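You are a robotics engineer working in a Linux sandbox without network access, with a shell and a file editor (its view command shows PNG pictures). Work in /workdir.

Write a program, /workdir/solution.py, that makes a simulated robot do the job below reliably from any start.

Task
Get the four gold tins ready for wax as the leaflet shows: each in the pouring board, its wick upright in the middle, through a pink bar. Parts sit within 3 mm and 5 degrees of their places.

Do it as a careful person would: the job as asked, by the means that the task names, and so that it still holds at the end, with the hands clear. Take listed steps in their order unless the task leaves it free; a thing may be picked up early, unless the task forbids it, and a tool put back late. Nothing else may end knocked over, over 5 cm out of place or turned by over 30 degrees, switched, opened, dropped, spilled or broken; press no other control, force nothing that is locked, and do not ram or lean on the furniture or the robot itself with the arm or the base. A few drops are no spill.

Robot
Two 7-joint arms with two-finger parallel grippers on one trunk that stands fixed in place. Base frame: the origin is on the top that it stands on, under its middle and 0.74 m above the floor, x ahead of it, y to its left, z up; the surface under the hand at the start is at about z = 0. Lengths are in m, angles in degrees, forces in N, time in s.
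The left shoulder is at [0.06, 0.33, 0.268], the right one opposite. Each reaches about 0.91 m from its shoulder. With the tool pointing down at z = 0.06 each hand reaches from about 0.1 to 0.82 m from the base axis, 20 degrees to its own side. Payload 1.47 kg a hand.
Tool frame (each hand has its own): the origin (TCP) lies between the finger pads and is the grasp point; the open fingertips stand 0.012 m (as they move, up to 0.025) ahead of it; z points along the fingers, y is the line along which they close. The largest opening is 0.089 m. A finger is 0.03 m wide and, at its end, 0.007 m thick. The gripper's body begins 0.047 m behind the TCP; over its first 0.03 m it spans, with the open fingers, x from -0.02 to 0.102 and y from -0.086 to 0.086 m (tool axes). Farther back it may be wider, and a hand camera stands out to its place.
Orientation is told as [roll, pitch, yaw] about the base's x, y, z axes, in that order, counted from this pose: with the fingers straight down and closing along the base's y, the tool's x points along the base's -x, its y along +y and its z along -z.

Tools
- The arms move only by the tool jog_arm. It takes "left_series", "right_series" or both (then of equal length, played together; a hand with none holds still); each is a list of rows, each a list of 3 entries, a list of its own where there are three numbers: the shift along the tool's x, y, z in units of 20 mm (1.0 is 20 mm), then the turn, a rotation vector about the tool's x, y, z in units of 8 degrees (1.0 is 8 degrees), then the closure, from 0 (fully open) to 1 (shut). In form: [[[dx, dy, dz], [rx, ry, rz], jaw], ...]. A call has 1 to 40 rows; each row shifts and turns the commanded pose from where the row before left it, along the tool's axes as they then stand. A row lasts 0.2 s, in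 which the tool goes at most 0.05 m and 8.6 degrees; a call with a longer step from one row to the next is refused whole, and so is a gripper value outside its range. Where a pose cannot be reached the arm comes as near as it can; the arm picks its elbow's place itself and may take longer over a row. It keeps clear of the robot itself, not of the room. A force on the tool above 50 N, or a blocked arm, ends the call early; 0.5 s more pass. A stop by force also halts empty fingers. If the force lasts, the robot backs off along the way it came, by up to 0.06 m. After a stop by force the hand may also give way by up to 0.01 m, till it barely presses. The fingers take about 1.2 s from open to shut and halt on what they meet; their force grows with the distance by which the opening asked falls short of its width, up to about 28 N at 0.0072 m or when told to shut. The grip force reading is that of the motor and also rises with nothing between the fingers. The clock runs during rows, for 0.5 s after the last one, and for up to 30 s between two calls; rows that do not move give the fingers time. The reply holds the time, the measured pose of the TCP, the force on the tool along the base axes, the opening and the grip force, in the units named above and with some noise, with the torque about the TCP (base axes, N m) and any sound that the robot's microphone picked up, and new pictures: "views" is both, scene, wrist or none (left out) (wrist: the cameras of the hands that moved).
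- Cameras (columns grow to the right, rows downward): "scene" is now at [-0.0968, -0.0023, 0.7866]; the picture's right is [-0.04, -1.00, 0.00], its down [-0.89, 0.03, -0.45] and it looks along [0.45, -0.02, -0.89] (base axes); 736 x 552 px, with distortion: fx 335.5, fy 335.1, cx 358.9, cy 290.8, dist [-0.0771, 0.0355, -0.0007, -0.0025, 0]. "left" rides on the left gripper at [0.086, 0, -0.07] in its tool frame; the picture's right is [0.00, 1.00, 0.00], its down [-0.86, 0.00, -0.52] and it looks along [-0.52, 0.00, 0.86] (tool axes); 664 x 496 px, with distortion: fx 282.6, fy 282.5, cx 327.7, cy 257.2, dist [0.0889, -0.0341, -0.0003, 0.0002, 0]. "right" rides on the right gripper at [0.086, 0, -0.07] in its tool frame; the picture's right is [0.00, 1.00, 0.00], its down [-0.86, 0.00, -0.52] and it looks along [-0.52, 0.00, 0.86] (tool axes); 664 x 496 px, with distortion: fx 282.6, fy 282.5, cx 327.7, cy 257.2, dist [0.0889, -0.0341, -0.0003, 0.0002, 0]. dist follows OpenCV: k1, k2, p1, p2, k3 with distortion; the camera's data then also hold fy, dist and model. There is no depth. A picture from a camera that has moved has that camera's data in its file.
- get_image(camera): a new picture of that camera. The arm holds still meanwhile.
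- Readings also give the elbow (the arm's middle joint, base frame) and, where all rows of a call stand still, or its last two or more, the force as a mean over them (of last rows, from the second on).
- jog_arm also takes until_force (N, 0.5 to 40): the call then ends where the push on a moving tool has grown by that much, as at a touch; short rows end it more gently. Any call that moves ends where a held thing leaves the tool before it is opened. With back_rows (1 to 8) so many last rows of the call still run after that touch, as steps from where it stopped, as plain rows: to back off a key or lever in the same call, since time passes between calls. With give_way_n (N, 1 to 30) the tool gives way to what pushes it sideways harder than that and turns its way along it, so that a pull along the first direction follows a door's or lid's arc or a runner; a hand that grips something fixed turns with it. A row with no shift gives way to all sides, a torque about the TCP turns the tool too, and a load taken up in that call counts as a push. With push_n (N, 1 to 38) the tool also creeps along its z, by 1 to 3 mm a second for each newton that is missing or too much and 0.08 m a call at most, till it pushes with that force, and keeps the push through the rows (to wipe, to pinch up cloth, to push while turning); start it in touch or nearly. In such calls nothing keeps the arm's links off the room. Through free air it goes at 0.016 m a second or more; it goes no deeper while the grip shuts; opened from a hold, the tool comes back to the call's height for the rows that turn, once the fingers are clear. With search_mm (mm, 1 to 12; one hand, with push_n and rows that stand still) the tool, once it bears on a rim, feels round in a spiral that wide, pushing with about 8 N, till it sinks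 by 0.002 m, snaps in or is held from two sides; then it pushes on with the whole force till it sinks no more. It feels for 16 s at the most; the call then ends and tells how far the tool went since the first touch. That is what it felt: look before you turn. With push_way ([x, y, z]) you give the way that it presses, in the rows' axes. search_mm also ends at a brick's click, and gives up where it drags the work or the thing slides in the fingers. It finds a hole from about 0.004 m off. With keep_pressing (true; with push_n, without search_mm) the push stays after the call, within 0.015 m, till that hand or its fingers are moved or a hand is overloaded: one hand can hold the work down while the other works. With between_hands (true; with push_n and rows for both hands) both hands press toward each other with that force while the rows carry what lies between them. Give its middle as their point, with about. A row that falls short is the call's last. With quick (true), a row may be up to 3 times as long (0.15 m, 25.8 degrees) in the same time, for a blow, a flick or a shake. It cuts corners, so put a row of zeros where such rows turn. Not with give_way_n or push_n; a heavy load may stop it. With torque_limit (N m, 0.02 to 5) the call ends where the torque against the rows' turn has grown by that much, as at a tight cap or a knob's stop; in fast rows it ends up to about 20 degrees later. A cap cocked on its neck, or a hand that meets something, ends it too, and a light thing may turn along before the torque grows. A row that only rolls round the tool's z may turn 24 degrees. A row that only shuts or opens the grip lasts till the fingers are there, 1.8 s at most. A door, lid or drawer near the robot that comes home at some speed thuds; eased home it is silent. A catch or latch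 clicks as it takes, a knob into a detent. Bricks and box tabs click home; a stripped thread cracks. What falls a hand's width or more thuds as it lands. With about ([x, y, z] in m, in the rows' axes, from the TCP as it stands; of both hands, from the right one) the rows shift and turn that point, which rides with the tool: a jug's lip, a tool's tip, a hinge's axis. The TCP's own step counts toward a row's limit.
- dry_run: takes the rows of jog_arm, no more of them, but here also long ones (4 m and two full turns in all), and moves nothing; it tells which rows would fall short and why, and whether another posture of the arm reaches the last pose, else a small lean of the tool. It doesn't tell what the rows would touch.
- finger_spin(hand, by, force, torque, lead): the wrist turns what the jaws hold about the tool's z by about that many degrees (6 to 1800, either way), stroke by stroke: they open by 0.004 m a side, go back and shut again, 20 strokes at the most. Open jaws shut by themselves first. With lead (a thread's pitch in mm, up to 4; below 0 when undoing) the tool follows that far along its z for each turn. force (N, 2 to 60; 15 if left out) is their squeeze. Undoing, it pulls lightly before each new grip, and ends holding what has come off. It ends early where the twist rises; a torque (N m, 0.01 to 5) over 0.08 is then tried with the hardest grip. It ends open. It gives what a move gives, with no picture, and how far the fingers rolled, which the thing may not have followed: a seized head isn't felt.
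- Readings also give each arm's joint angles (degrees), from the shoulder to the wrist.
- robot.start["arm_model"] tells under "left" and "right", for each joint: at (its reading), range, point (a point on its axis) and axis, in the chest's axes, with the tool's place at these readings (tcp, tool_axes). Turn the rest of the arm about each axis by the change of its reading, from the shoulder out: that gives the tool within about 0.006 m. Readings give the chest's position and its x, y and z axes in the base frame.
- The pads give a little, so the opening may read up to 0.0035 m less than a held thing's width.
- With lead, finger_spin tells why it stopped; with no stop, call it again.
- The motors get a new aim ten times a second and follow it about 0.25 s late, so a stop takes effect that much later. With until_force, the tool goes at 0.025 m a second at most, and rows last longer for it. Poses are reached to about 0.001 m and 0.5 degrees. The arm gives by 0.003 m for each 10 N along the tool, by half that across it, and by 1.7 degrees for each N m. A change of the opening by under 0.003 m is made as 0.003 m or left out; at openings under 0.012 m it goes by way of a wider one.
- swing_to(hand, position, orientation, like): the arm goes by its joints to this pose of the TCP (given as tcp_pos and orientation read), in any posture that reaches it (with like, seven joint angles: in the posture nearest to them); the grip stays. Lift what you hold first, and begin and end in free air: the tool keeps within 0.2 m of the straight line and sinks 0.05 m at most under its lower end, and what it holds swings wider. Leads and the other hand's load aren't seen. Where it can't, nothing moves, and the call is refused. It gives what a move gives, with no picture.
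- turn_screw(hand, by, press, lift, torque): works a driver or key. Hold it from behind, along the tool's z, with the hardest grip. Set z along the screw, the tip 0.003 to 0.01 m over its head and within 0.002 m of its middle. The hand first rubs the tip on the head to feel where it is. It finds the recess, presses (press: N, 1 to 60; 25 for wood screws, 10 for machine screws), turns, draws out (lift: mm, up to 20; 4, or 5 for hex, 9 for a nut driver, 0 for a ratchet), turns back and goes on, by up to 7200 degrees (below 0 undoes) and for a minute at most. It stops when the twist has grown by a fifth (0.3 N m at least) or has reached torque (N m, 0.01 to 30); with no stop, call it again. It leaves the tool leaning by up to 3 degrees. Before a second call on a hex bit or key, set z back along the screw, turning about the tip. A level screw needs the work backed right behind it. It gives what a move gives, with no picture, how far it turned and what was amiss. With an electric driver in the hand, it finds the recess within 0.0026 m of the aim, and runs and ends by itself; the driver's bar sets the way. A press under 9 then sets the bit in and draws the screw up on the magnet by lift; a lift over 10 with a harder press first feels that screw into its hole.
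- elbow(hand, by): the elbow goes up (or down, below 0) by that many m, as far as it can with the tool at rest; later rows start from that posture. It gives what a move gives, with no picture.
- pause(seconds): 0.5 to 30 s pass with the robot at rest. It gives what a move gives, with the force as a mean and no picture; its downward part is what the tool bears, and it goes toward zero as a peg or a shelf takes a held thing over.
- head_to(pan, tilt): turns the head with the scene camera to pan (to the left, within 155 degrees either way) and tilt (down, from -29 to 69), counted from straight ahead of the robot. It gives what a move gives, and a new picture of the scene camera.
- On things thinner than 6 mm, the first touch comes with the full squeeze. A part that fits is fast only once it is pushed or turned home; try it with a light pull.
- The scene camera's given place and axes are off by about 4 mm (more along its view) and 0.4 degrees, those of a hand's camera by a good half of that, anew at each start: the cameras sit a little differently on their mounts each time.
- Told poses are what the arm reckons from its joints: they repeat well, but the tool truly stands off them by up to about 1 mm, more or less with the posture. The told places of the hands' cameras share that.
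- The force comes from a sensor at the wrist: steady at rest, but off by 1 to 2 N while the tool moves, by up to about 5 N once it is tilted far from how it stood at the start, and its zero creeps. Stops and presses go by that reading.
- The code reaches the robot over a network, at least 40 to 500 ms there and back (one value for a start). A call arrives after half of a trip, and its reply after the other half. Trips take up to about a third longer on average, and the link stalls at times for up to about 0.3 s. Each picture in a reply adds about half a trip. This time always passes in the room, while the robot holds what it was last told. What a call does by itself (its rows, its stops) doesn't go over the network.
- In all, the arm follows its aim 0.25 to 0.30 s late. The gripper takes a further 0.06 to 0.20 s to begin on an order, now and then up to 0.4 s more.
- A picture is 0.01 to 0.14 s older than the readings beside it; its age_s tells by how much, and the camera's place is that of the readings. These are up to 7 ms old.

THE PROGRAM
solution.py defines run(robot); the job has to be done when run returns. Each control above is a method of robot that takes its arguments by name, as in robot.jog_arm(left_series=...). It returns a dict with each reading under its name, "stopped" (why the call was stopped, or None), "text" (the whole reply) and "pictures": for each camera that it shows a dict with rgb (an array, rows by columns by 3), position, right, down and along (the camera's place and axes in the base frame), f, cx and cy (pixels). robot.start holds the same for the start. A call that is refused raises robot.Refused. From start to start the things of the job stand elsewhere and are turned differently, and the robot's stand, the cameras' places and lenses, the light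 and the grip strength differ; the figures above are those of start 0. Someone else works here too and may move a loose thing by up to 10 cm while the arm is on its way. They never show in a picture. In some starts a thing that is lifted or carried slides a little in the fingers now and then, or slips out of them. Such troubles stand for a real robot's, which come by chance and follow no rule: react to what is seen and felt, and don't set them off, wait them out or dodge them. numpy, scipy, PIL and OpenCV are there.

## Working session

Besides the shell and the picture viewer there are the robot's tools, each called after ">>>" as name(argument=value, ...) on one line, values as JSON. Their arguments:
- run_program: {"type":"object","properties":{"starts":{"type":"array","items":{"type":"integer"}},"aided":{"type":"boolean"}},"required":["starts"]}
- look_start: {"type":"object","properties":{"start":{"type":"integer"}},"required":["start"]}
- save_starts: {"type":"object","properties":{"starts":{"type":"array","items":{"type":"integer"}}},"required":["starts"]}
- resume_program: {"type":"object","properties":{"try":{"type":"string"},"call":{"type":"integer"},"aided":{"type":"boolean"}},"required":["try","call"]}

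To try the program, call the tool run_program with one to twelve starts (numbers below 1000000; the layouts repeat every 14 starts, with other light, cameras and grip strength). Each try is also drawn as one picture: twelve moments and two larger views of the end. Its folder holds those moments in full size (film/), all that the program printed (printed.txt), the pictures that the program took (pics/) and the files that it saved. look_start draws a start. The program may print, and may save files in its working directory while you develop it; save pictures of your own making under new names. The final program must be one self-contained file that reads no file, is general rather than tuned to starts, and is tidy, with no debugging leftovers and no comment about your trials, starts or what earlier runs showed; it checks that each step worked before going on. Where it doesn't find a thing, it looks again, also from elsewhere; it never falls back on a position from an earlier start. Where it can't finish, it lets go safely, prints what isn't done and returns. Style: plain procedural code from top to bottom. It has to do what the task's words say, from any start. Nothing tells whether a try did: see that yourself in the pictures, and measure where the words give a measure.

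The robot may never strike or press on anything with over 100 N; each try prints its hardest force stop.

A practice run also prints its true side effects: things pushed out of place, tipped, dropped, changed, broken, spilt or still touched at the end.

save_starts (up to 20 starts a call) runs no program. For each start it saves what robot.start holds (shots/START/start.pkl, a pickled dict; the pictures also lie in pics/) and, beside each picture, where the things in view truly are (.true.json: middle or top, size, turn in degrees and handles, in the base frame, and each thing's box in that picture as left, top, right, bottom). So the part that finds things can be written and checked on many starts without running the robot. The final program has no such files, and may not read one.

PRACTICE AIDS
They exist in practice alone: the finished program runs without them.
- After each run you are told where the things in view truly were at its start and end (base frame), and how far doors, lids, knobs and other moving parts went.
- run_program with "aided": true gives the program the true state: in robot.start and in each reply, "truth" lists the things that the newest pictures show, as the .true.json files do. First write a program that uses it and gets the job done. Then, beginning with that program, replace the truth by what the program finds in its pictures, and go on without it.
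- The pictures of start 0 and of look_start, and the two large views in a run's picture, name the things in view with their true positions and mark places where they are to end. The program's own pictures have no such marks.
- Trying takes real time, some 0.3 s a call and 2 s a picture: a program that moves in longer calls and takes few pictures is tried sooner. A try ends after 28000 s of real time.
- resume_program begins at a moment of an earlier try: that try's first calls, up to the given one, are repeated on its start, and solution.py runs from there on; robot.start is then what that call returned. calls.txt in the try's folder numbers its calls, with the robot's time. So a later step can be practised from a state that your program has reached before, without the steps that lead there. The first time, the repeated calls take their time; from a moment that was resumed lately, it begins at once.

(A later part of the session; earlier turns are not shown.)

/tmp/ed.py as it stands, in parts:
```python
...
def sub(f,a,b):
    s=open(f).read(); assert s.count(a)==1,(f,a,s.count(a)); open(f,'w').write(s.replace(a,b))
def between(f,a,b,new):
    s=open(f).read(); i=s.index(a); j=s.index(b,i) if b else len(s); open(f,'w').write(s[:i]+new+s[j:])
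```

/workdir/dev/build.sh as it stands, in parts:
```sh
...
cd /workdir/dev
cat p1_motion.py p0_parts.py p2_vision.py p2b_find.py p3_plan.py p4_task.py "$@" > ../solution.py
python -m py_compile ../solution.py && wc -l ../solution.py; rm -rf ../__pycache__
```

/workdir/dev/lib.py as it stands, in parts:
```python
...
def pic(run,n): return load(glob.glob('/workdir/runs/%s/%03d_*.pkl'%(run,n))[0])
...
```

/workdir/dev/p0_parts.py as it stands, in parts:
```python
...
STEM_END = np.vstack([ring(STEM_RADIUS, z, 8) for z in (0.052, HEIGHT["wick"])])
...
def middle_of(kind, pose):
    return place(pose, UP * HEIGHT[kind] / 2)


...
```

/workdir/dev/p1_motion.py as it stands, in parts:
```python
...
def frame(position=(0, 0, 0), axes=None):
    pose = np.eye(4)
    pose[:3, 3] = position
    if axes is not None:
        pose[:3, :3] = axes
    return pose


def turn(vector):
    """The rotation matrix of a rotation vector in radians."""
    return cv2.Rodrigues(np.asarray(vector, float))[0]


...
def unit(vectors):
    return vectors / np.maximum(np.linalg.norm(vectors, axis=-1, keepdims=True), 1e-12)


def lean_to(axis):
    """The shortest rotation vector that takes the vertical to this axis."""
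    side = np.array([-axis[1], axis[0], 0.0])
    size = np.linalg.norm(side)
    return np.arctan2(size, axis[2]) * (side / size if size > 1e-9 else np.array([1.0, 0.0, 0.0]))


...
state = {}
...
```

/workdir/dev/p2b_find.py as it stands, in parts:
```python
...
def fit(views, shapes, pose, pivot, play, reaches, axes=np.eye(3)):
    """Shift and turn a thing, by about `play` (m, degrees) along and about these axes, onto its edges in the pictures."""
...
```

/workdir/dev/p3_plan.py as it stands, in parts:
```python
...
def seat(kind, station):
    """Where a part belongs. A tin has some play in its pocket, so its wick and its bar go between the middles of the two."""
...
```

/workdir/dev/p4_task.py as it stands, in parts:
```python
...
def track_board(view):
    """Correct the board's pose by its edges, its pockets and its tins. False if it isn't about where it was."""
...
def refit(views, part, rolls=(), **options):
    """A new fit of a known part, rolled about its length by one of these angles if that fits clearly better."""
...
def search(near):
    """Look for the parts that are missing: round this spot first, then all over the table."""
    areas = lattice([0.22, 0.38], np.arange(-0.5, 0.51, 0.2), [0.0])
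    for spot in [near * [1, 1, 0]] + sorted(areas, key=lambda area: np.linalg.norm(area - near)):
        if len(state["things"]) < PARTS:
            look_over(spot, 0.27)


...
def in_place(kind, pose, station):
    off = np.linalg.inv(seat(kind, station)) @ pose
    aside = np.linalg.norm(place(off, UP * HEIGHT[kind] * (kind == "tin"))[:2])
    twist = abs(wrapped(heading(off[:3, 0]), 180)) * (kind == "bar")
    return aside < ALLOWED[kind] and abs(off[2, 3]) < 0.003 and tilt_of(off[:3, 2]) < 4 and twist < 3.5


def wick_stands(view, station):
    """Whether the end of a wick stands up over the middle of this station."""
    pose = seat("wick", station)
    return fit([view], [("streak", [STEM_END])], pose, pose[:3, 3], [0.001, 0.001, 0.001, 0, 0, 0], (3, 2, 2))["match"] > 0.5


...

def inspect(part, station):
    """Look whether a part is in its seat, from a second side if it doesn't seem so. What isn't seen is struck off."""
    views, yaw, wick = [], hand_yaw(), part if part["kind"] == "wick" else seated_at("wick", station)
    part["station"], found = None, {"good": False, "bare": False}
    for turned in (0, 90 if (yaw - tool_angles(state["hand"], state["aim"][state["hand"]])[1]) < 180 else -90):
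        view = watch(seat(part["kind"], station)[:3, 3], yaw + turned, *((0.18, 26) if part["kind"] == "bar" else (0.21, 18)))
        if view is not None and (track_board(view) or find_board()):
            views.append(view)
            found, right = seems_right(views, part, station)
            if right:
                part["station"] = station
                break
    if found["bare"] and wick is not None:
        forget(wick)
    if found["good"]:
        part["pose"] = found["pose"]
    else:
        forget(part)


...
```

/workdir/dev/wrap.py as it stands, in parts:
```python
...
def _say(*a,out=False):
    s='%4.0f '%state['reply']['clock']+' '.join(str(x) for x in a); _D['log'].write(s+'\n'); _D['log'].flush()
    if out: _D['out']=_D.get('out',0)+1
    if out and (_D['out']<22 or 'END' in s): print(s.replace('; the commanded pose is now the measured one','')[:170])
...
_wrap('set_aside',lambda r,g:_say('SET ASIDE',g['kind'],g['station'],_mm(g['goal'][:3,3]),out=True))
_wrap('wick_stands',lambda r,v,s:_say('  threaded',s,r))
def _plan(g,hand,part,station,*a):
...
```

View /tmp/a.png

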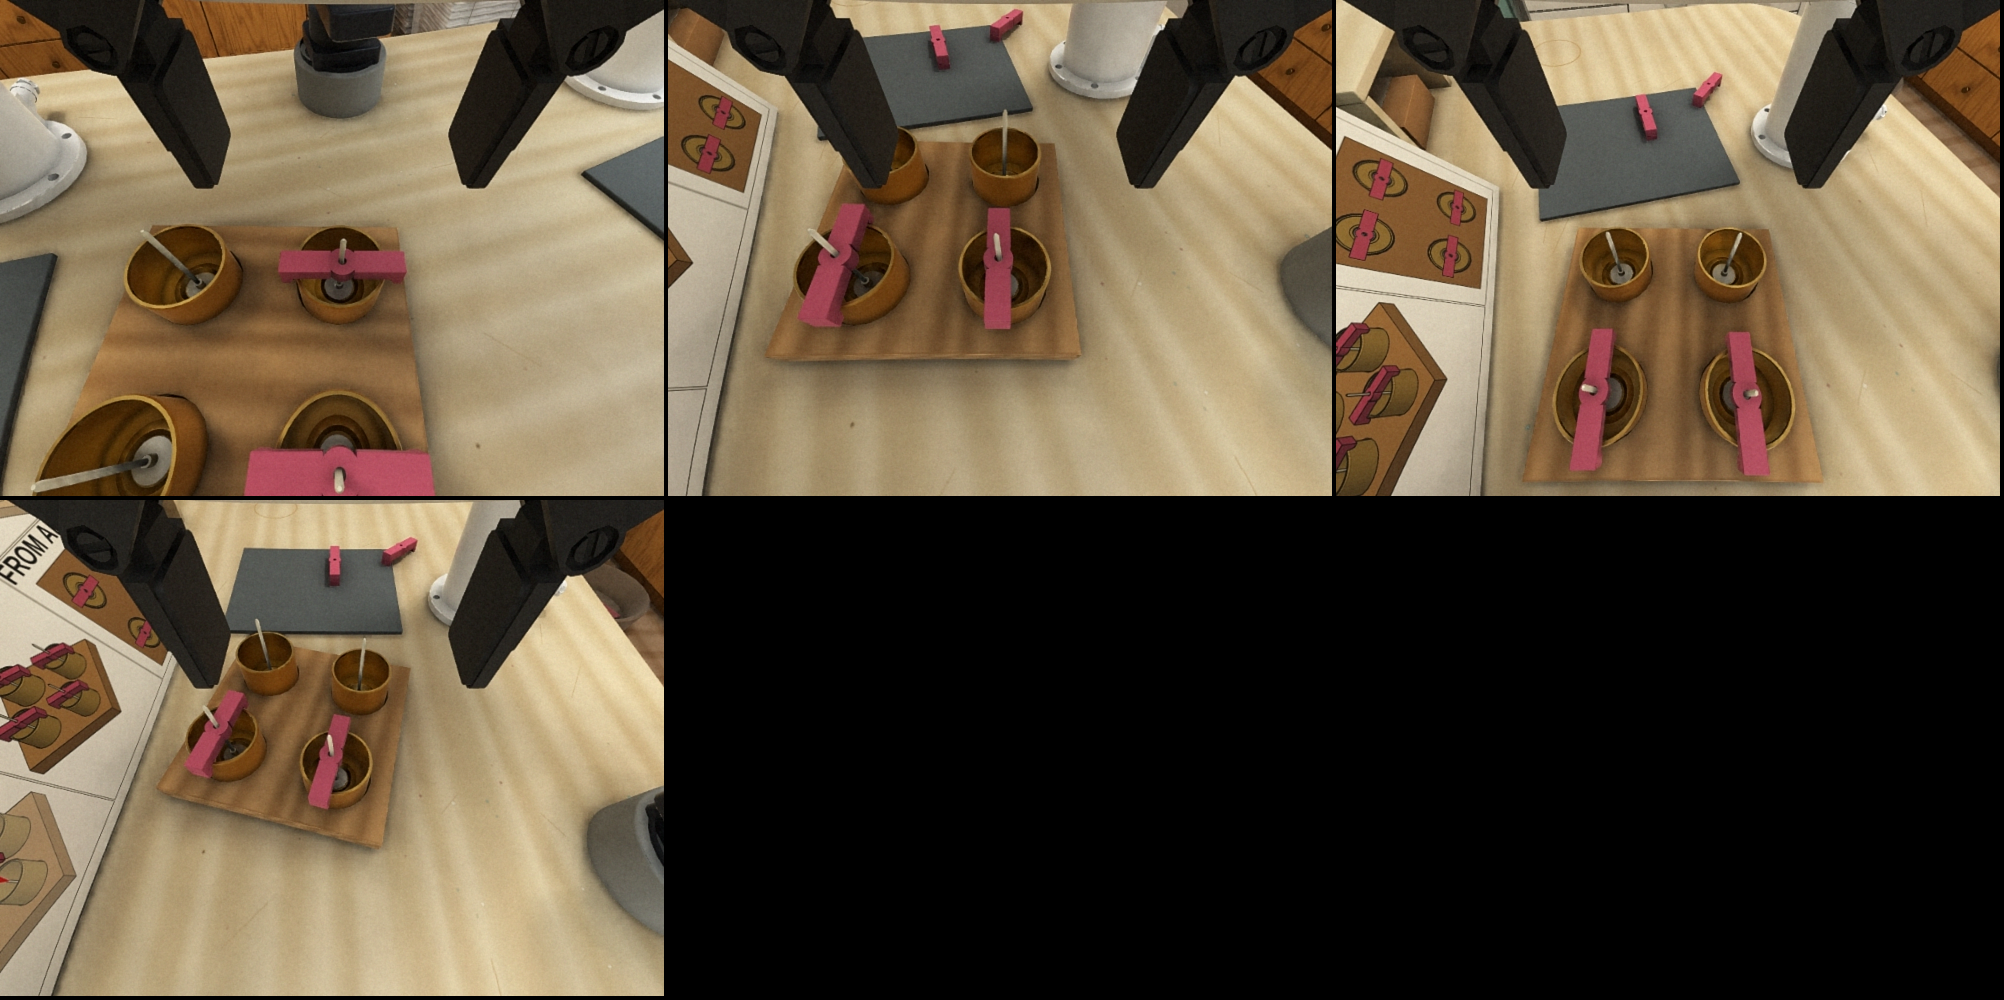

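```bash
cd /workdir; cat dev/p1_motion.py dev/p0_parts.py; cat /tmp/ed.py
```

```text
"""Get four candle tins ready for wax: tins into the pouring board, a wick into each tin, a bar over each wick.

The parts are found by fitting their outlines to the hand cameras' pictures. Each one is looked at again before
it is pinched, in the fingers over its seat, and once it is let go. What went astray is searched for and put in anew.
"""

from itertools import combinations, permutations

import cv2
import numpy as np
from scipy.ndimage import maximum_filter1d
from scipy.spatial import cKDTree
from scipy.spatial.distance import cdist
from scipy.spatial.transform import Rotation

# ---------------------------------------------------------------- poses

UP = np.array([0.0, 0.0, 1.0])
DOWN = np.diag([-1.0, 1.0, -1.0])


def frame(position=(0, 0, 0), axes=None):
    pose = np.eye(4)
    pose[:3, 3] = position
    if axes is not None:
        pose[:3, :3] = axes
    return pose


def turn(vector):
    """The rotation matrix of a rotation vector in radians."""
    return cv2.Rodrigues(np.asarray(vector, float))[0]


def turn_of(axes):
    return Rotation.from_matrix(axes).as_rotvec()


def spin(degrees):
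    return turn(UP * np.radians(degrees))


def place(pose, points):
    return np.asarray(points, float) @ pose[:3, :3].T + pose[:3, 3]


def shifted(pose, shift):
    return frame(pose[:3, 3] + shift, pose[:3, :3])


def halfway(a, b):
    return frame((a + b)[:3, 3] / 2, Rotation.from_matrix([a[:3, :3], b[:3, :3]]).mean().as_matrix())


def unit(vectors):
    return vectors / np.maximum(np.linalg.norm(vectors, axis=-1, keepdims=True), 1e-12)


def lean_to(axis):
    """The shortest rotation vector that takes the vertical to this axis."""
    side = np.array([-axis[1], axis[0], 0.0])
    size = np.linalg.norm(side)
    return np.arctan2(size, axis[2]) * (side / size if size > 1e-9 else np.array([1.0, 0.0, 0.0]))


def tilt_of(axis):
    return np.degrees(np.arccos(np.clip(axis[2], -1, 1)))


def heading(vector):
    return np.degrees(np.arctan2(vector[1], vector[0]))


def wrapped(angle, period=360.0):
    return (angle + period / 2) % period - period / 2


def distance(a, b):
    return float(np.linalg.norm(a[:3, 3] - b[:3, 3]))


def angle_between(a, b):
    return float(np.degrees(np.linalg.norm(turn_of(a[:3, :3].T @ b[:3, :3]))))


def ring(radius, z, count):
    angle = np.arange(count) * 2 * np.pi / count
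    return np.c_[radius * np.cos(angle), radius * np.sin(angle), np.full(count, z)]


def lattice(xs, ys, zs):
    return np.stack(np.meshgrid(xs, ys, zs, indexing="ij"), -1).reshape(-1, 3)


def mirrored(solids, axis):
    return [solid * np.where(np.arange(3) == axis, side, 1) for side in (1, -1) for solid in solids]


def nudged(pose, pivot, change):
    """The pose shifted by change[:3] (m) and turned about the pivot by change[3:] (degrees)."""
    rotation = turn(np.radians(change[3:]))
    return frame(pivot + change[:3] + rotation @ (pose[:3, 3] - pivot), rotation @ pose[:3, :3])


# ---------------------------------------------------------------- the arms

HANDS = ("left", "right")
SHOULDER = {"left": np.array([0.06, 0.33, 0.268]), "right": np.array([0.06, -0.33, 0.268])}
OPEN = 0.0888
FLANGE = 0.247
WRIST_OFFSET = 0.076
TRAVEL_Z = 0.15

state = {}


def tool_at(x, y, z, yaw, lean=(0, 0, 0)):
    return frame((x, y, z), turn(lean) @ spin(yaw) @ DOWN)


def measured(hand):
    reply = state["reply"]
    axes = Rotation.from_euler("xyz", reply[hand + "_orientation"], degrees=True).as_matrix()
    return frame(reply[hand + "_tcp_pos"], axes @ DOWN)


def opening(hand):
    return state["reply"][hand + "_gripper_width"]


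def tool_angles(hand, pose):
    """The tool's lean, the arm's bearing, and the tool's twist (0 to 360) counted from that bearing."""
    lean = lean_to(-pose[:3, 2])
    yaw = heading(-turn(-lean) @ pose[:3, 0])
    bearing = heading(pose[:3, 3] - FLANGE * pose[:3, 2] - SHOULDER[hand])
    return lean, bearing, (yaw - bearing) % 360


def wrist_reach(hand, pose):
    """How far the wrist joint is from the shoulder."""
    along = pose[:3, 2]
    out = pose[:3, 3] - FLANGE * along - SHOULDER[hand]
    return np.hypot(out @ along, np.linalg.norm(np.cross(out, along)) - WRIST_OFFSET)


def route(hand, start, goal):
    """Poses along a straight line, turning the way that the last joint allows."""
    lean0, bearing0, twist0 = tool_angles(hand, start)
    lean1, bearing1, twist1 = tool_angles(hand, goal)
    yaw0, yaw1 = bearing0 + twist0, bearing1 + twist1
    angle = abs(yaw1 - yaw0) + np.degrees(np.linalg.norm(lean1 - lean0))
    count = int(max(1, np.ceil(distance(start, goal) / 0.035), np.ceil(angle / 8.0)))
    poses = []
    for s in np.arange(1, count + 1) / count:
        position = start[:3, 3] + s * (goal[:3, 3] - start[:3, 3])
        poses.append(tool_at(*position, yaw0 + s * (yaw1 - yaw0), lean0 + s * (lean1 - lean0)))
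    return poses


def line(start, goal, step=0.03):
    """Poses along a straight line with the shortest turn."""
    rotation = turn_of(goal[:3, :3] @ start[:3, :3].T)
    count = int(max(1, np.ceil(distance(start, goal) / step), np.ceil(np.degrees(np.linalg.norm(rotation)) / 8.0)))
    return [frame(start[:3, 3] + s * (goal[:3, 3] - start[:3, 3]), turn(s * rotation) @ start[:3, :3])
            for s in np.arange(1, count + 1) / count]


def rows_for(hand, poses):
    rows, before = [], state["aim"][hand]
    for pose in poses:
        step = np.linalg.inv(before) @ pose
        rows.append([(step[:3, 3] / 0.02).tolist(), (np.degrees(turn_of(step[:3, :3])) / 8).tolist(), state["jaw"][hand]])
        before = pose
    return rows


def follow(hand, poses, **options):
    """Run the tool through these poses. Returns why it stopped short, or None."""
    for first in range(0, len(poses), 40):
        part = poses[first:first + 40]
        try:
            state["reply"] = state["robot"].jog_arm(**{hand + "_series": rows_for(hand, part)}, **options)
        except state["robot"].Refused:
            return "refused"
        now, stopped = measured(hand), state["reply"]["stopped"]
        if stopped or distance(now, part[-1]) > 0.004 or angle_between(now, part[-1]) > 2:
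            state["aim"][hand] = now
            return stopped or "fell short"
        state["aim"][hand] = shifted(part[-1], 0.25 * (now[:3, 3] - part[-1][:3, 3]))
    return None


def slide(hand, goal, step=0.03, **options):
    return follow(hand, line(state["aim"][hand], goal, step), **options)


def set_jaw(hand, width):
    state["jaw"][hand] = float(np.clip(1 - width / OPEN, 0, 1))
    follow(hand, [state["aim"][hand]])


def reachable(hand, *legs):
    """Whether the arm can run through these lists of poses, one after the other, from where it is."""
    kept = [pose for leg in legs for pose in leg[::-1][::int(np.ceil(len(leg) / (40 // len(legs))))][::-1]]
    try:
        reply = state["robot"].dry_run(**{hand + "_series": rows_for(hand, kept)})
    except state["robot"].Refused:
        return False
    return "fall short" not in reply["text"]


# ---------------------------------------------------------------- the things, each in its own frame (origin under its middle)

KINDS = ("tin", "wick", "bar")
HEIGHT = {"tin": 0.042, "wick": 0.073, "bar": 0.0155}
TIN_RADIUS, TAB_RADIUS, TAB_THICKNESS, STEM_RADIUS = 0.028, 0.010, 0.001, 0.0015
BAR_HALF, BAR_SIDE, BOSS_RADIUS, FOOT_HEIGHT = 0.0357, 0.0069, 0.0085, 0.0055
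POCKETS = np.array([[0.048, 0.048], [-0.048, 0.048], [0.048, -0.048], [-0.048, -0.048]])
SEATED_Z = {"tin": 0.012, "wick": 0.016, "bar": 0.0485}
SLABS = {"board": (0.095, 0.095, 0.022), "tin mat": (0.095, 0.090, 0.006), "wick mat": (0.115, 0.095, 0.006)}
LEAFLET_HALF, LEAFLET_HEIGHT, LEAFLET_SLOPE = 0.21, 0.265, 0.51

STEM = np.vstack([ring(STEM_RADIUS, z, 8) for z in (0.016, HEIGHT["wick"])])
STEM_END = np.vstack([ring(STEM_RADIUS, z, 8) for z in (0.052, HEIGHT["wick"])])
TAB = np.vstack([ring(TAB_RADIUS, z, 24) for z in (0, TAB_THICKNESS)])
MOUTH = ring(0.0259, 0.0417, 36)
POCKET_RIMS = [ring(0.029, SLABS["board"][2], 36) + [x, y, 0] for x, y in POCKETS]
BOARD_EDGE = np.vstack([lattice([0.095], np.linspace(-0.095, 0.087, 24), [SLABS["board"][2]]) @ spin(yaw)
                        for yaw in (0, 90, 180, 270)])
SHEET = np.array([[LEAFLET_SLOPE * z, y, z] for y in np.linspace(-1, 1, 5) * LEAFLET_HALF for z in (0.002, LEAFLET_HEIGHT)])
SOLIDS = {
    "tin": [np.vstack([ring(0.0265, 0, 36), ring(TIN_RADIUS, 0.0015, 36), ring(TIN_RADIUS, 0.0416, 36)])],
    "wick": [np.vstack([STEM, ring(0.002, 0, 8)]), TAB],
    "bar": [lattice([-BAR_HALF, 0, BAR_HALF], [-BAR_SIDE, BAR_SIDE], [FOOT_HEIGHT, 0.0153]),
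            np.vstack([ring(0.0088, z, 20) for z in (FOOT_HEIGHT, 0.0153)]),
            *mirrored([np.vstack([lattice([0.0313, BAR_HALF], [-BAR_SIDE, BAR_SIDE], [0]),
                                  lattice([0.0278, BAR_HALF], [-BAR_SIDE, BAR_SIDE], [0.0064])])], 0)],
    **{name: [lattice(np.linspace(-x, x, 5), np.linspace(-y, y, 5), [0, z])] for name, (x, y, z) in SLABS.items()},
}
CLOUD = {
    "tin": np.vstack([ring(TIN_RADIUS, z, count) for z, count in ((0.002, 24), (0.015, 24), (0.029, 24), (0.042, 48))]),
    "wick": np.vstack([ring(TAB_RADIUS, 0.0005, 12), lattice([0], [0], np.linspace(0.005, HEIGHT["wick"], 14))]),
    "bar": lattice(np.linspace(-BAR_HALF, BAR_HALF, 11), [-BAR_SIDE, BAR_SIDE], [0, HEIGHT["bar"]]),
}
FINGERS = mirrored([lattice([-0.0146, 0.0146], [0.0446, 0.0466], [-0.025, 0.0111]),
                    lattice([-0.0147, 0.0147], [0.0464, 0.0524], [-0.0055, 0.0113]),
                    lattice([-0.0147, 0.0147], [0.0464, 0.0533], [-0.025, -0.0055])], 1)
FINGER_LINKS = mirrored([lattice([-0.02, 0.016], [0.0484, 0.08], [-0.05, -0.022])], 1)


def middle_of(kind, pose):
    return place(pose, UP * HEIGHT[kind] / 2)


def resting(kind, axes, spot):
    """The pose of a part, turned like this, that rests with its middle over this spot of a level surface."""
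    lowest = (np.vstack(SOLIDS[kind]) @ axes[2]).min()
    return frame(spot - np.r_[axes[:2, 2] * HEIGHT[kind] / 2, lowest], axes)


def ground(points, margin=0.0):
    """The height of the table, mat or board under these points."""
    height = np.zeros(points.shape[:-1])
    for name, pose in state["slabs"].items():
        local = np.abs((points[..., :2] - pose[:2, 3]) @ pose[:2, :2])
        height = np.maximum(height, SLABS[name][2] * (local < np.add(SLABS[name][:2], margin)).all(-1))
    return height


def fingertip(width):
    """How far the fingertips stand ahead of the TCP at this opening."""
    return 0.012 + np.sqrt(0.055 ** 2 - (0.0355 - (OPEN - width) / 2) ** 2) - 0.042


def hand_boxes(narrow, wide):
    """Boxes (tool frame, one side of y) round the hand as it opens from narrow to wide."""
    tip = fingertip(narrow)
    return np.array([
        [[-0.015, narrow / 2, tip - 0.050], [0.015, wide / 2 + 0.009, tip]],
        [[-0.020, narrow / 2, -0.080], [0.020, wide / 2 + 0.028, tip - 0.042]],
        [[-0.020, narrow / 2, -0.090], [0.020, 0.060 + 0.3 * wide, tip - 0.056]],
        [[-0.022, 0.0, -0.090], [0.022, 0.052, -0.047]],
        [[-0.040, 0.0, -0.160], [0.040, 0.052, -0.085]],
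        [[-0.048, 0.0, -0.300], [0.048, 0.048, -0.160]],
        [[0.069, 0.0, -0.090], [0.103, 0.014, -0.052]],
        [[0.030, 0.0, -0.140], [0.090, 0.006, -0.075]]])


def room_gap(points):
    """How far these points are in front of the leaflet, the shelves beside it and the wall behind."""
    local = place(np.linalg.inv(state["leaflet"]), points)
    sheet = (LEAFLET_SLOPE * local[..., 2] - local[..., 0]) * 0.89
    sheet = np.maximum(sheet, np.maximum(np.abs(local[..., 1]) - LEAFLET_HALF, local[..., 2] - LEAFLET_HEIGHT) - 0.005)
    back = state["leaflet"][0, 3]
    shelves = np.maximum(back + 0.055 - points[..., 0], points[..., 2] - 0.12)
    return np.minimum(np.minimum(sheet, shelves), back + 0.17 - points[..., 0])


def body_gap(points):
    """About how far these points are from the arms' bases and the head's post."""
    gap = np.hypot(points[..., 0] - 0.03, points[..., 1]) - 0.06
    radius = np.interp(points[..., 2], [0.12, 0.22], [0.065, 0.105])
    for shoulder in SHOULDER.values():
        gap = np.minimum(gap, np.linalg.norm(points[..., :2] - shoulder[:2], axis=-1) - radius)
    return gap
import os; os.chdir('/workdir/dev')
def sub(f,a,b):
    s=open(f).read(); assert s.count(a)==1,(f,a,s.count(a)); open(f,'w').write(s.replace(a,b))
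def between(f,a,b,new):
    s=open(f).read(); i=s.index(a); j=s.index(b,i) if b else len(s); open(f,'w').write(s[:i]+new+s[j:])
```

```bash
cd /workdir; grep -n "SET ASIDE" -B28 -A14 runs/023_start85/log.txt | cut -c1-220
```

```text
87- 118   refit tin True [0.98] seen 1.00 strain 0.2 at [363.2, 372.4, 26.9] tilt 0.1 err [0.2, 0.4, -0.1] truetilt 0
88- 120 take tin True 0.0555 pic 19
89- 126   pic 20 left aim_again
90- 126   hold moved [-0.4, 0.0, 0.2] [ 0.1 -0.4  0.3] at [339.7, -39.1, 89.5] tilt 0.5 err [-0.3, -0.1, -0.5] truetilt 1
91- 126   board True at [290.7, -86.5, 10.6] tilt 0.1 err [-0.3, -0.5, -0.4] truetilt 0 dyaw 0.3
92- 132   stop left stopped in row 7 (left hand): the force on the tool changed by as much as was asked; the commanded pose now li [-0.5, -0.7, 5.6] [0.2, 0.1, 0.2]
93- 132 bring tin True [-0.0, -1.1, 0.6] 0.0553
94- 136   pic 21 left inspect
95- 136   board True at [290.6, -86.6, 10.7] tilt 0.1 err [-0.4, -0.6, -0.3] truetilt 0 dyaw 0.4
96- 136   refit tin True [0.98] seen 1.00 strain 0.2 at [339.8, -40.4, 33.0] tilt 0.3 err [-0.2, -0.4, 0.0] truetilt 0
97- 136   in_place tin 0 True [-1.3, -0.8, 0.4] tilt 0.3 twist 29.7
98- 136 inspect tin 0 True known at [339.8, -40.4, 33.0] tilt 0.3 err [-0.2, -0.4, 0.0] truetilt 0 pic 21
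99- 136 plan left tin [176.9, 416.9, 3.5] -> 1 cost 9.2 put 4.1 w 0.056/0.078 tilt 21/24 twist 169/121 cpu 0.6
100- 136 MOVE left tin [174.3, 417.9, 24.3] tilt 7 -> 1 cost 9 w 56 lean 21/24
101- 142   pic 22 left take
102- 142   refit tin True [0.9] seen 1.00 strain 1.3 at [176.1, 416.3, 25.3] tilt 10.2 err [-0.9, -0.7, -0.7] truetilt 12
103- 142 plan left tin [179.5, 414.9, 4.6] -> 1 cost 8.1 put 4.4 w 0.056/0.078 tilt 22/26 twist 166/121 cpu 0.6
104- 146   pic 23 left take
105- 146   refit tin True [0.67] seen 1.00 strain 0.4 at [176.3, 415.7, 24.9] tilt 11.2 err [-0.7, -1.3, -1.1] truetilt 12
106- 149 take tin True 0.056 pic 23
107- 157   pic 24 left aim_again
108- 157   hold moved [-0.3, 0.7, 0.9] [-0.   0.  -0.2] at [244.6, -37.0, 90.3] tilt 0.3 err [0.6, 3.0, -0.7] truetilt 1
109- 157   board True at [290.9, -86.5, 10.7] tilt 0.0 err [-0.1, -0.5, -0.3] truetilt 0 dyaw 0.3
110- 162   stop left stopped in row 5 (left hand): the force on the tool changed by as much as was asked; the commanded pose now li [1.3, 0.6, 12.3] [-0.7, 0.0, 0.3]
111- 164   pic 25 left aim_again
112- 164   hold moved [-0.2, 0.1, 0.2] [-0.1  0.2 -0.3] at [242.7, -38.8, 91.2] tilt 0.3 err [1.7, 2.2, -0.8] truetilt 2
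113- 164   board True at [290.9, -86.6, 10.6] tilt 0.1 err [-0.1, -0.6, -0.4] truetilt 0 dyaw 0.3
114- 170   stop left stopped in row 4 (left hand): the force on the tool changed by as much as was asked; the commanded pose now li [0.8, 0.7, 13.1] [-0.3, 0.4, 0.6]
115: 171 SET ASIDE tin None [300.0, 150.0, 0.0]
116- 175   pic 26 left aim_again
117- 175   hold moved [2.1, -0.7, -1.9] [-0.   1.2  0.2] at [301.3, 148.3, 42.9] tilt 0.9 err [-0.7, 0.3, -0.1] truetilt 1
118- 179   stop left stopped in row 7 (left hand): the force on the tool changed by as much as was asked; the commanded pose now li [-0.1, -0.6, 5.0] [0.6, 0.3, 0.3]
119- 179 bring tin True [0.4, -0.2, 0.0] 0.0553
120- 184   pic 27 left review
121- 184   board True at [291.5, -86.8, 10.7] tilt 0.2 err [0.5, -0.8, -0.3] truetilt 0 dyaw 0.3
122- 184   refit tin True [0.98] seen 1.00 strain 0.2 at [340.5, -40.6, 33.0] tilt 0.7 err [0.5, -0.6, -0.0] truetilt 0
123- 184   in_place tin 0 True [-1.4, -0.5, 0.2] tilt 0.6 twist 29.9
124- 184   refit tin True [0.78] seen 1.00 strain 0.1 at [338.7, -136.0, 34.0] tilt 0.2 err [0.7, -1.0, 1.0] truetilt 0
125- 184   in_place tin 2 True [-0.6, 0.1, 1.1] tilt 0.2 twist 44.0
126- 184   refit tin True [0.98] seen 1.00 strain 0.2 at [243.7, -134.2, 33.4] tilt 0.8 err [0.7, -0.2, 0.4] truetilt 0
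127- 184   in_place tin 3 True [0.0, -1.1, 0.7] tilt 0.7 twist 44.8
128- 186   pic 28 left <genexpr>
129- 190   pic 29 left <genexpr>
```

```bash
cd /workdir; cat > /tmp/e.py <<'EOF'
exec(open('/tmp/ed.py').read())
between('p4_task.py','def wick_stands(','def inspect(','''def wick_stands(view, station, bar):
    """Whether a wick stands up from the middle of this station, through the hole of a bar at this pose."""
    foot = seat("wick", station)[:3, 3]
    pose = frame(foot, turn(lean_to(unit(middle_of("bar", bar) - foot))))
    return fit([view], [("streak", [STEM_END])], pose, foot, [0.001, 0.001, 0.001, 0, 0, 0], (3, 2, 2))["match"] > 0.5


def seems_right(views, part, station):
    """A new fit of a part that should be at this station, and whether it is there as it should be."""
    found = refit(views, part, play=[0.005, 0.005, 0.003, 2.5, 2.5, 6])
    bars = [seat("bar", station)] + [found["pose"]] * (part["kind"] == "bar")
    found["bare"] = part["kind"] != "tin" and not any(wick_stands(view, station, bar) for view in views for bar in bars)
    return found, found["good"] and in_place(part["kind"], found["pose"], station) and not found["bare"]


''')
sub('wrap.py',"lambda r,v,s:_say('  threaded',s,r)","lambda r,v,s,b:_say('  threaded',s,r)")
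EOF
python /tmp/e.py; cat dev/lib.py; cat dev/p3_plan.py
```

```text
import pickle,glob,sys,time,json
for _f in ('p1_motion','p0_parts','p2_vision','p2b_find','p3_plan','p4_task'): exec(compile(open('/workdir/dev/%s.py'%_f).read(),_f,'exec'))
np.set_printoptions(precision=2,suppress=True,linewidth=200)
NAMES={'gold tin':'tin','waxed wick':'wick','wick bar':'bar','pouring board':'board'}
state['mount']={c:CAMERA_MOUNT for c in HANDS}
def load(f):
    d=pickle.load(open(f,'rb')); state.update(d.get('state',{})); state['reply']=d['read']; v=view_of(d['cam'],d['pic']); v['truth']=d['truth']; v['file']=f; v['read']=d['read']
    v['pic']=d['pic']
    return v
def pic(run,n): return load(glob.glob('/workdir/runs/%s/%03d_*.pkl'%(run,n))[0])
def truths(v,kind): return [t for t in v['truth'] if NAMES.get(t['name'])==kind]
def tpose(t):
    R=spin(t['yaw'])
    if t['tilt']>60: R=R@turn([np.radians(t['tilt']),0,0])
    return frame(np.array(t['centre'])-R@[0,0,t['size'][2]/2],R)
def overlay(v,items,zoom=3,box=None,reach=2,gamma=0.7):
    """items: (pose,shapes)"""
    E=[]
    for pose,shapes in items:
        for feature,solids in shapes:
            e=find_edges(v,pose,solids,feature,reach); E.append((project(v,place(pose,e[:,:3])),e))
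    if box is None: allp=np.vstack([p for p,_ in E]); box=np.r_[allp.min(0)-12,allp.max(0)+12]
    x0,y0,x1,y1=np.clip(np.array(box).astype(int),0,[v['rgb'].shape[1],v['rgb'].shape[0]]*2)
    if x1<=x0 or y1<=y0: return np.zeros((20,20,3),np.uint8)
    im=(255*(v['rgb'][y0:y1,x0:x1]/255)**gamma).astype(np.uint8)
    im=cv2.resize(im,None,fx=zoom,fy=zoom,interpolation=cv2.INTER_CUBIC)
    z=lambda p:tuple(((p-[x0,y0]+0.5)*zoom-0.5).round().astype(int).tolist())
    for p,e in E:
        for a,r in zip(p,e):
            cv2.circle(im,z(a),1,(0,255,255) if r[8] else (0,0,255),-1)
            if r[7]>0.3: cv2.circle(im,z(r[5:7]),1,(255,0,0),-1)
    return im
def sheet(ims,f='/tmp/a.png',W=1900,cell=None):
    if cell: ims=[cv2.resize(i,None,fx=cell/max(i.shape[:2]),fy=cell/max(i.shape[:2]),interpolation=cv2.INTER_AREA) for i in ims]
    rows=[[]];x=0
    for i in ims:
        if x+i.shape[1]>W and rows[-1]: rows.append([]);x=0
        rows[-1].append(i);x+=i.shape[1]+4
    H=sum(max(i.shape[0] for i in r)+4 for r in rows); out=np.zeros((H,max(sum(i.shape[1]+4 for i in r) for r in rows),3),np.uint8); y=0
    for r in rows:
        x=0
        for i in r: out[y:y+i.shape[0],x:x+i.shape[1]]=i[::-1,::-1]; x+=i.shape[1]+4
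        y+=max(i.shape[0] for i in r)+4
    cv2.imwrite(f,out[:,:,::-1])
def crop(v,kind,pose,size=230,pad=12,draw=True):
    p=project(v,place(pose,np.vstack(SOLIDS[kind]))); c=(p.min(0)+p.max(0))/2; h=max(np.ptp(p,axis=0).max()/2+pad,20)
    return overlay(v,[(pose,shapes_of(kind,pose,[v]))]*draw,zoom=size/(2*h),box=np.r_[c-h,c+h],gamma=.8)


# ---------------------------------------------------------------- planning grips and ways

HOVER, OVER = 0.05, 0.058
LEANS = (0, 10, -10, 20, -20, 30, -30, 38, -38, 45, -45, 52, -52, 60, -60)


def hand_shape(narrow, wide, spacing=0.05):
    """The boxes round the hand, points on its fingers, and points on all the rest of it."""
    boxes = hand_boxes(narrow, wide)
    fills = [lattice(*(np.linspace(low, high, int((high - low) / spacing) + 2) for low, high in box.T)) for box in boxes]
    return boxes, np.vstack(mirrored(fills[:1], 1)), np.vstack(mirrored(fills[1:], 1))


def obstacles(spot, but=None, reach=0.25):
    """Points on the board's edge and on the known things round this spot."""
    cloud = np.vstack([place(state["slabs"]["board"], BOARD_EDGE)]
                      + [place(thing["pose"], CLOUD[thing["kind"]]) for thing in state["things"] if thing is not but])
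    return cloud[np.linalg.norm(cloud[:, :2] - spot[:2], axis=1) < reach]


def cloud_gap(pose, boxes, cloud):
    """The least distance, up to 0.05, between the hand at this pose and a cloud of points."""
    local = (cloud - pose[:3, 3]) @ pose[:3, :3]
    local[:, 1] = np.abs(local[:, 1])
    local = local[(local[:, 1] < 0.11) & (local[:, 2] < 0.06)]
    outside = np.maximum(np.maximum(boxes[:, None, 0] - local, local - boxes[:, None, 1]), 0)
    return float(np.sqrt((outside ** 2).sum(-1).min(initial=0.05 ** 2)))


def pose_cost(hand, pose, shape, cloud):
    """How awkward this tool pose is; infinite where the arm can't take it or the hand would touch something."""
    tilt = tilt_of(-pose[:3, 2])
    if tilt > 62:
        return np.inf
    reach, twist = wrist_reach(hand, pose), tool_angles(hand, pose)[2]
    if not (0.12 < reach < 0.67 and 18 < twist < 342):
        return np.inf
    fingers, body = place(pose, shape[1]), place(pose, shape[2])
    points = np.vstack([fingers, body])
    room, own, low = room_gap(points).min(), body_gap(points).min(), (body[:, 2] - ground(body, 0.012)).min()
    if room < 0.008 or own < 0 or low < 0.004 or (fingers[:, 2] - ground(fingers, 0.002)).min() < 0.0009:
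        return np.inf
    gap = cloud_gap(pose, shape[0], cloud)
    if gap < 0.0001:
        return np.inf
    return (2 * np.hypot(1, tilt / 10) - 2 + 12 * max(0, 1 - gap / 0.008) ** 2 + max(0, 1 - gap / 0.03)
            + 4 * max(0, 1 - room / 0.04) ** 2 + 8 * max(0, 1 - own / 0.04) ** 2 + 2 * max(0, 1 - low / 0.02)
            + (max(0, 0.185 - reach, reach - 0.62) / 0.018) ** 2 + (max(0, abs(twist - 180) - 125) / 25) ** 2)


def bar_pinches():
    """A bar is pinched by its ends, across its boss, by one of its arms or, where room is short, from corner to corner."""
    middle, body = UP * HEIGHT["bar"] / 2, np.linspace(FOOT_HEIGHT, HEIGHT["bar"], 10)
    end = lattice([0], np.linspace(-BAR_SIDE, BAR_SIDE, 5), np.linspace(0.001, HEIGHT["bar"] - 0.001, 5))
    lengthwise, crosswise = ring(1, 0, 4)[::2], ring(1, 0, 4)[1::2]
    found = [(axis, 2 * BAR_HALF, wide, middle, 0.004, aside, end, cost + 500 * abs(aside))
             for axis in lengthwise for aside in (0, 0.011, -0.011) for wide, cost in ((OPEN, 0), (0.080, 4))]
    found += [(axis, 2 * BOSS_RADIUS, 0.032, middle, 0.0, 0, lattice([0], [0], body), 2) for axis in crosswise]
    for x in (-0.044, -0.036, -0.026, 0.026, 0.036, 0.044):
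        arm = middle + lattice(np.sign(x) * np.linspace(0.024, BAR_HALF, 5), *[np.linspace(-0.005, 0.005, 3)] * 2)
        found += [(axis, 2 * BAR_SIDE, 0.021, middle + [x, 0, 0], 0.004, 0, arm, 9) for axis in (*crosswise, UP, -UP)]
    skews = [turn(np.radians(skew) * about) for skew in (-22, -12, 12, 22) for about in np.eye(3)[1:]]
    return found + [(skew @ axis, 2 * BAR_HALF, 0.080, middle, 0.004, 0, end, 20) for axis in lengthwise for skew in skews]


def pinches(kind, pose):
    """Ways to pinch a part: closing axis, width, opening, aim point, reach past and beside it, where the pads bear, cost."""
    if kind == "bar":
        return bar_pinches()
    standing = abs(pose[2, 2]) > 0.5
    axes = ring(1, 0, 24) if abs(pose[2, 2]) > 0.94 else unit(np.cross([UP, -UP], pose[2, :3]))
    if kind == "tin":
        width, openings, past, span = 2 * TIN_RADIUS, (0.078, 0.066), 0.014, 0.009
        heights = [0.021 if not standing else 0.033 if pose[2, 2] > 0 else 0.009]
    else:
        width, openings, past, span = 2 * STEM_RADIUS, (0.022, 0.013) + (0.008,) * (not standing), 0.011, 0.008
        heights = [0.062] if standing else [0.023, 0.032, 0.041, 0.052, 0.063, 0.072, 0.081]
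    found = [(axis, width, wide, UP * z, past, 0, lattice([0], [0], min(z, 0.065) + np.linspace(-span, span, 12)), 3 * rank)
             for axis in axes for z in heights for rank, wide in enumerate(openings)]
    if kind == "wick" and not standing:
        found += [(axis, TAB_THICKNESS, 0.010, UP * 0, -0.004, aside, ring(0.009, 0, 24), 4 + 300 * abs(aside))
                  for axis in (UP, -UP) for aside in (0, 0.008, -0.008)]
    return found


def sunk_by(tool, width, wide):
    """How far the tool has to rise for its fingertips to stay just clear of the ground."""
    faces = np.array([-wide - 0.018, -width, width, wide + 0.018]) / 2
    corners = place(tool, lattice([-0.015, 0.015], faces, [fingertip(width)]))
    return max(0, (ground(corners, 0.002) + 0.0014 - corners[:, 2]).max())


def catches_tab(tool, pose):
    """Whether fingers that shut on a wick's stem might meet the rim of its tab, which would buckle."""
    rim = place(np.linalg.inv(tool) @ pose, TAB)
    return ((np.abs(rim[:, 0]) < 0.021) & (rim[:, 2] < fingertip(0) + 0.005)).any()


def grips(kind, pose, leans):
    """Tool poses round a part that lies at this pose. Near the ground, leaning fingers take it with their low corner."""
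    found = []
    for axis, width, wide, point, past, beside, bearing, cost in pinches(kind, pose):
        closing, tip = pose[:3, :3] @ axis, fingertip(width)
        for lean in leans * int(abs(closing[2]) < 0.5):
            along = turn(closing * np.radians(lean)) @ unit(closing * closing[2] - UP)
            across = np.cross(closing, along)
            middle = frame(place(pose, point) + along * (past - tip) + across * beside, np.c_[across, closing, along])
            for aside in (0.011, 0.0) if lean and not beside and sunk_by(middle, width, wide) > 0.002 else (0.0,):
                tool = shifted(middle, np.r_[aside * across[2] * unit(across[:2]), 0])
                tool[2, 3] += sunk_by(tool, width, wide)
                pads = place(np.linalg.inv(tool) @ pose, bearing)
                share = np.mean((np.abs(pads[:, 0]) < 0.015) & (pads[:, 2] < tip))
                if share >= 0.28 and not (width == 2 * STEM_RADIUS and catches_tab(tool, pose)):
                    found.append({"tool": tool, "width": width, "wide": wide, "axis": axis, "lean": lean,
                                  "cost": cost + 4 * (1 - share), "held": np.linalg.inv(tool) @ pose})
    return found


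def usable_grips(hand, kind, pose, cloud, leans=LEANS):
    """The grips that this hand can take, the best first."""
    found, shapes = grips(kind, pose, leans), {}
    for grip in found:
        size = grip["width"], grip["wide"]
        shapes[size] = shapes.get(size) or hand_shape(*size)
        grip["cost"] += pose_cost(hand, grip["tool"], shapes[size], cloud)
    return sorted((grip for grip in found if np.isfinite(grip["cost"])), key=lambda grip: grip["cost"])


def seat(kind, station):
    """Where a part belongs. A tin has some play in its pocket, so its wick and its bar go between the middles of the two."""
    pose = state["slabs"]["board"] @ frame([*POCKETS[station], SEATED_Z[kind]], spin(90))
    tin = seated_at("tin", station)
    if kind != "tin" and tin is not None:
        pose[:2, 3] = (pose[:2, 3] + place(tin["pose"], UP * HEIGHT["tin"])[:2]) / 2
    return pose


def seated_at(kind, station):
    return next((thing for thing in state["things"] if thing["kind"] == kind and thing["station"] == station), None)


def seat_goals(kind, station):
    return [seat(kind, station) @ frame(axes=spin(yaw)) for yaw in range(0, 360, 180 if kind == "bar" else 15)]


def free_spot(hand, part):
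    """A level place with room round it, near this part, to stand it on."""
    side = np.sign(SHOULDER[hand][1])
    spots = lattice(np.arange(0.24, 0.37, 0.02), side * np.arange(-0.05, 0.56, 0.02), [0.0])
    under = ground(spots[:, None] + np.vstack([ring(0.05, 0, 12), ring(0.0, 0, 1)]))
    spots[:, 2] = under[:, -1]
    room = np.minimum(cdist(spots[:, :2], obstacles(spots[0], part, np.inf)[:, :2]).min(1), room_gap(spots))
    cost = (np.linalg.norm(spots - part["pose"][:3, 3], axis=1) + 6 * np.maximum(0, 0.13 - room) + 2 * np.abs(spots[:, 0] - 0.31)
            + (np.ptp(under, axis=1) > 0) + (spots[:, 2] > 0.01) + 0.1 * (spots[:, 2] == 0)
            + sum(0.15 * (np.linalg.norm(spots - tool[:3, 3], axis=1) < 0.05) for tool in state["tried"]))
    return spots[cost.argmin()]


def rest_goals(hand, kind, grip, spot, cloud):
    """Poses in which to set a part down for a better grip, each with a cost: upright, else on its side, else upside down.

    Let go with a slight lean, it settles by itself."""
    back = -grip["held"][2, :3]
    side = np.eye(3)[1] if kind == "bar" else np.cross(grip["axis"], UP) if abs(grip["axis"][2]) < 0.5 else back
    ups = [up for up in (UP, side, -side, -UP)[:4 if kind == "bar" else 3] if up @ back > 0.25 and abs(up @ grip["axis"]) < 0.5]
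    goals = []
    for up, lean in [(up, lean) for up in ups[:2] for lean in (0, 15)]:
        upset = turn(-lean_to(turn(unit(np.cross(up, back)) * np.radians(lean)) @ up))
        for yaw in range(0, 360, 20):
            axes = spin(yaw - heading(upset[:, 2]) * (up[2] < 0.5)) @ upset
            goal, lying = resting(kind, axes, spot), abs(up[2]) < 0.5
            if lying and yaw not in state["regrips"]:
                after = usable_grips(hand, kind, resting(kind, spin(yaw + 90) @ turn([np.pi / 2, 0, 0]), spot), cloud, (45, -45))
                state["regrips"][yaw] = min((other["cost"] for other in after if other["held"][2, 2] < -0.6), default=np.inf)
            fall = sunk_by(goal @ np.linalg.inv(grip["held"]), grip["width"], release_opening(grip))
            cost = 40 * (1 - up[2]) + lean / 3 + fall / 0.001 + (state["regrips"][yaw] if lying else 0)
            goals += [(shifted(goal, UP * fall), cost)] * int(fall < 0.012)
    return goals


def release_opening(grip):
    return min(OPEN, grip["width"] + 0.011)


def best_goal(hand, grip, goals, cloud):
    """Of these goals and their costs, the one to which the part, held like this, is brought with the least trouble."""
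    shape, back = hand_shape(grip["width"], release_opening(grip)), np.linalg.inv(grip["held"])
    twist = tool_angles(hand, grip["tool"])[2]
    costs = [extra + pose_cost(hand, goal @ back, shape, cloud) + abs(tool_angles(hand, goal @ back)[2] - twist) / 200
             for goal, extra in goals]
    return (min(costs), goals[int(np.argmin(costs))][0]) if goals else (np.inf, None)


def plans(hand, part, station):
    """Grips on this part with where each brings it, the best first: to its seat, or with no station to a free spot."""
    kind, pose = part["kind"], part["pose"]
    picks = usable_grips(hand, kind, pose, obstacles(pose[:3, 3], part))
    for grip in picks:
        repeats = sum(distance(grip["tool"], tool) < 0.012 and angle_between(grip["tool"], tool) < 25 for tool in state["tried"])
        grip["cost"] += angle_between(grip["tool"], state["aim"][hand]) / 120 + 8 * repeats
    picks.sort(key=lambda grip: grip["cost"])
    picks = [grip for lean in LEANS for grip in [grip for grip in picks if grip["lean"] == lean][:3]]
    spot = free_spot(hand, part) if station is None else seat(kind, station)[:3, 3]
    cloud, state["regrips"] = obstacles(spot, part), {}
    for grip in picks:
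        if station is None:
            goals = rest_goals(hand, kind, grip, spot, cloud)
        else:
            goals = [(goal, 0) for goal in seat_goals(kind, station)]
        cost, goal = best_goal(hand, grip, goals, cloud)
        grip.update({"cost": grip["cost"] + cost, "put cost": cost, "goal": goal, "station": station, "hand": hand, "kind": kind})
    return sorted((grip for grip in picks if np.isfinite(grip["cost"])), key=lambda grip: grip["cost"])


def way(hand, start, goal, grip=None, but=None):
    """Poses from start to goal: up, across and down, over what stands between and off the leaflet and the robot."""
    width = OPEN if grip is None else grip["width"]
    points = np.vstack(hand_shape(width, width, 0.025)[1:])
    if grip is not None:
        points = np.vstack([points, place(grip["held"], CLOUD[grip["kind"]])])
    across = [start] + route(hand, start, goal)
    heights = []
    for index, pose in enumerate(across):
        pose = across[index] = shifted(pose, UP * max(0, TRAVEL_Z - pose[2, 3]) * (grip is None))
        for _ in range(50 if 0 < index < len(across) - 1 else 0):
            if room_gap(place(pose, points)).min() < 0.02:
                pose[0, 3] -= 0.004
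            elif wrist_reach(hand, pose) < 0.17 or body_gap(place(pose, points)).min() < 0.02:
                pose[:2, 3] += 0.004 * unit(pose[:2, 3] - SHOULDER[hand][:2])
            else:
                break
        placed, cloud = place(pose, points), obstacles(pose[:3, 3], but)
        tops = np.where(cdist(placed[:, :2], cloud[:, :2]) < 0.02, cloud[:, 2], 0).max(1, initial=0)
        needed = pose[2, 3] + (np.maximum(tops, ground(placed, 0.02)) + 0.018 - placed[:, 2]).max()
        heights.append(max(needed, pose[2, 3]) if grip is None or index in (0, len(across) - 1) else needed)
    heights = maximum_filter1d(heights, 3)
    heights = np.minimum(np.maximum.accumulate(heights), np.maximum.accumulate(heights[::-1])[::-1])
    poses = [start]
    for pose in [shifted(pose, UP * (height - pose[2, 3])) for pose, height in zip(across, heights)] + [goal]:
        if not np.allclose(poses[-1], pose, atol=1e-4):
            poses += line(poses[-1], pose, 0.04 if grip is None else 0.02)
    return poses[1:] or [goal]


def travel(hand, goal, grip=None):
    return follow(hand, way(hand, state["aim"][hand], goal, grip))


def view_poses(hand, spot, yaw, reach, slant):
    """Tool poses, the best first, from which the camera sees this spot from so far off and at about this yaw and slant."""
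    shape, cloud, found = hand_shape(OPEN, OPEN), obstacles(spot), []
    for turned in (0, 20, -20, 40, -40, 65, -65, 90, -90):
        for more in (0, -8, 10, 20):
            angle = np.radians(slant + more)
            tool = tool_at(0, 0, 0, yaw + turned, spin(yaw + turned) @ [0, -max(0, angle - np.radians(28)), 0])
            camera = spot + reach * spin(yaw + turned) @ [-np.sin(angle), 0, np.cos(angle)]
            tool[:3, 3] = camera - place(tool, CAMERA_MOUNT[:3, 3])
            tool[2, 3] = max(tool[2, 3], 0.13)
            found.append((pose_cost(hand, tool, shape, cloud) + abs(turned) / 15 + abs(more) / 4, tool))
    return [tool for cost, tool in sorted(found, key=lambda pair: pair[0]) if np.isfinite(cost)]
```

```bash
cd /workdir; cat > /tmp/t20.py <<'EOF'
exec(open('/workdir/dev/lib.py').read())
import re
for run in sorted(glob.glob('/workdir/runs/023_*')):
    run=run.split('/')[-1]
    L=open('/workdir/runs/%s/log.txt'%run).read().split('\n')
    for i,l in enumerate(L):
        m=re.search(r'pic (\d+) right inspect',l)
        if m and 'refit bar' in L[i+2]:
            st=int(re.search(r'threaded (\d)',' '.join(L[i:i+5])).group(1))
            v=pic(run,int(m.group(1))); track_board(v)
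            part=state['things'][-1]
            f,r=seems_right([v],part,st)
            print(run,m.group(1),st,part['kind'],'bare',f['bare'],'right',r,'| before',[x.split()[-1] for x in L[i:i+5] if 'threaded' in x])
EOF
python /tmp/t20.py
```

```text
023_start83 47 0 bar bare False right False | before ['False']
023_start83 48 0 bar bare False right False | before ['False', 'True']
023_start83 52 0 bar bare False right True | before ['True']
023_start83 56 1 bar bare False right False | before ['False']
023_start83 57 1 bar bare False right False | before ['False', 'False']
023_start83 119 2 bar bare False right True | before ['True']
023_start83 123 1 bar bare False right True | before ['True']
023_start83 127 3 bar bare False right True | before ['True']
023_start84 52 0 bar bare False right False | before ['False']
023_start84 53 0 bar bare False right False | before ['False', 'True']
023_start84 57 0 bar bare False right True | before ['True']
023_start84 61 1 bar bare False right False | before ['True']
023_start84 62 1 bar bare False right False | before ['True']
023_start84 66 1 bar bare False right True | before ['True']
023_start84 70 2 bar bare False right True | before ['True']
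023_start84 74 3 bar bare False right True | before ['True']
023_start85 61 0 bar bare False right False | before ['True']
023_start85 62 0 bar bare False right False | before ['True']
023_start85 66 0 bar bare False right True | before ['True']
023_start85 70 1 bar bare False right False | before ['True']
023_start85 71 1 bar bare False right False | before ['True']
023_start85 75 1 bar bare False right True | before ['True']
023_start85 79 2 bar bare False right True | before ['True']
023_start85 83 3 bar bare False right True | before ['True']
023_start92 47 0 bar bare False right False | before ['True']
023_start92 48 0 bar bare False right False | before ['True']
023_start92 52 0 bar bare False right True | before ['True']
023_start92 56 1 bar bare False right False | before ['True']
023_start92 57 1 bar bare False right False | before ['True']
023_start92 61 1 bar bare False right True | before ['True']
023_start92 65 2 bar bare False right True | before ['True']
023_start92 70 3 bar bare False right True | before ['True']
```

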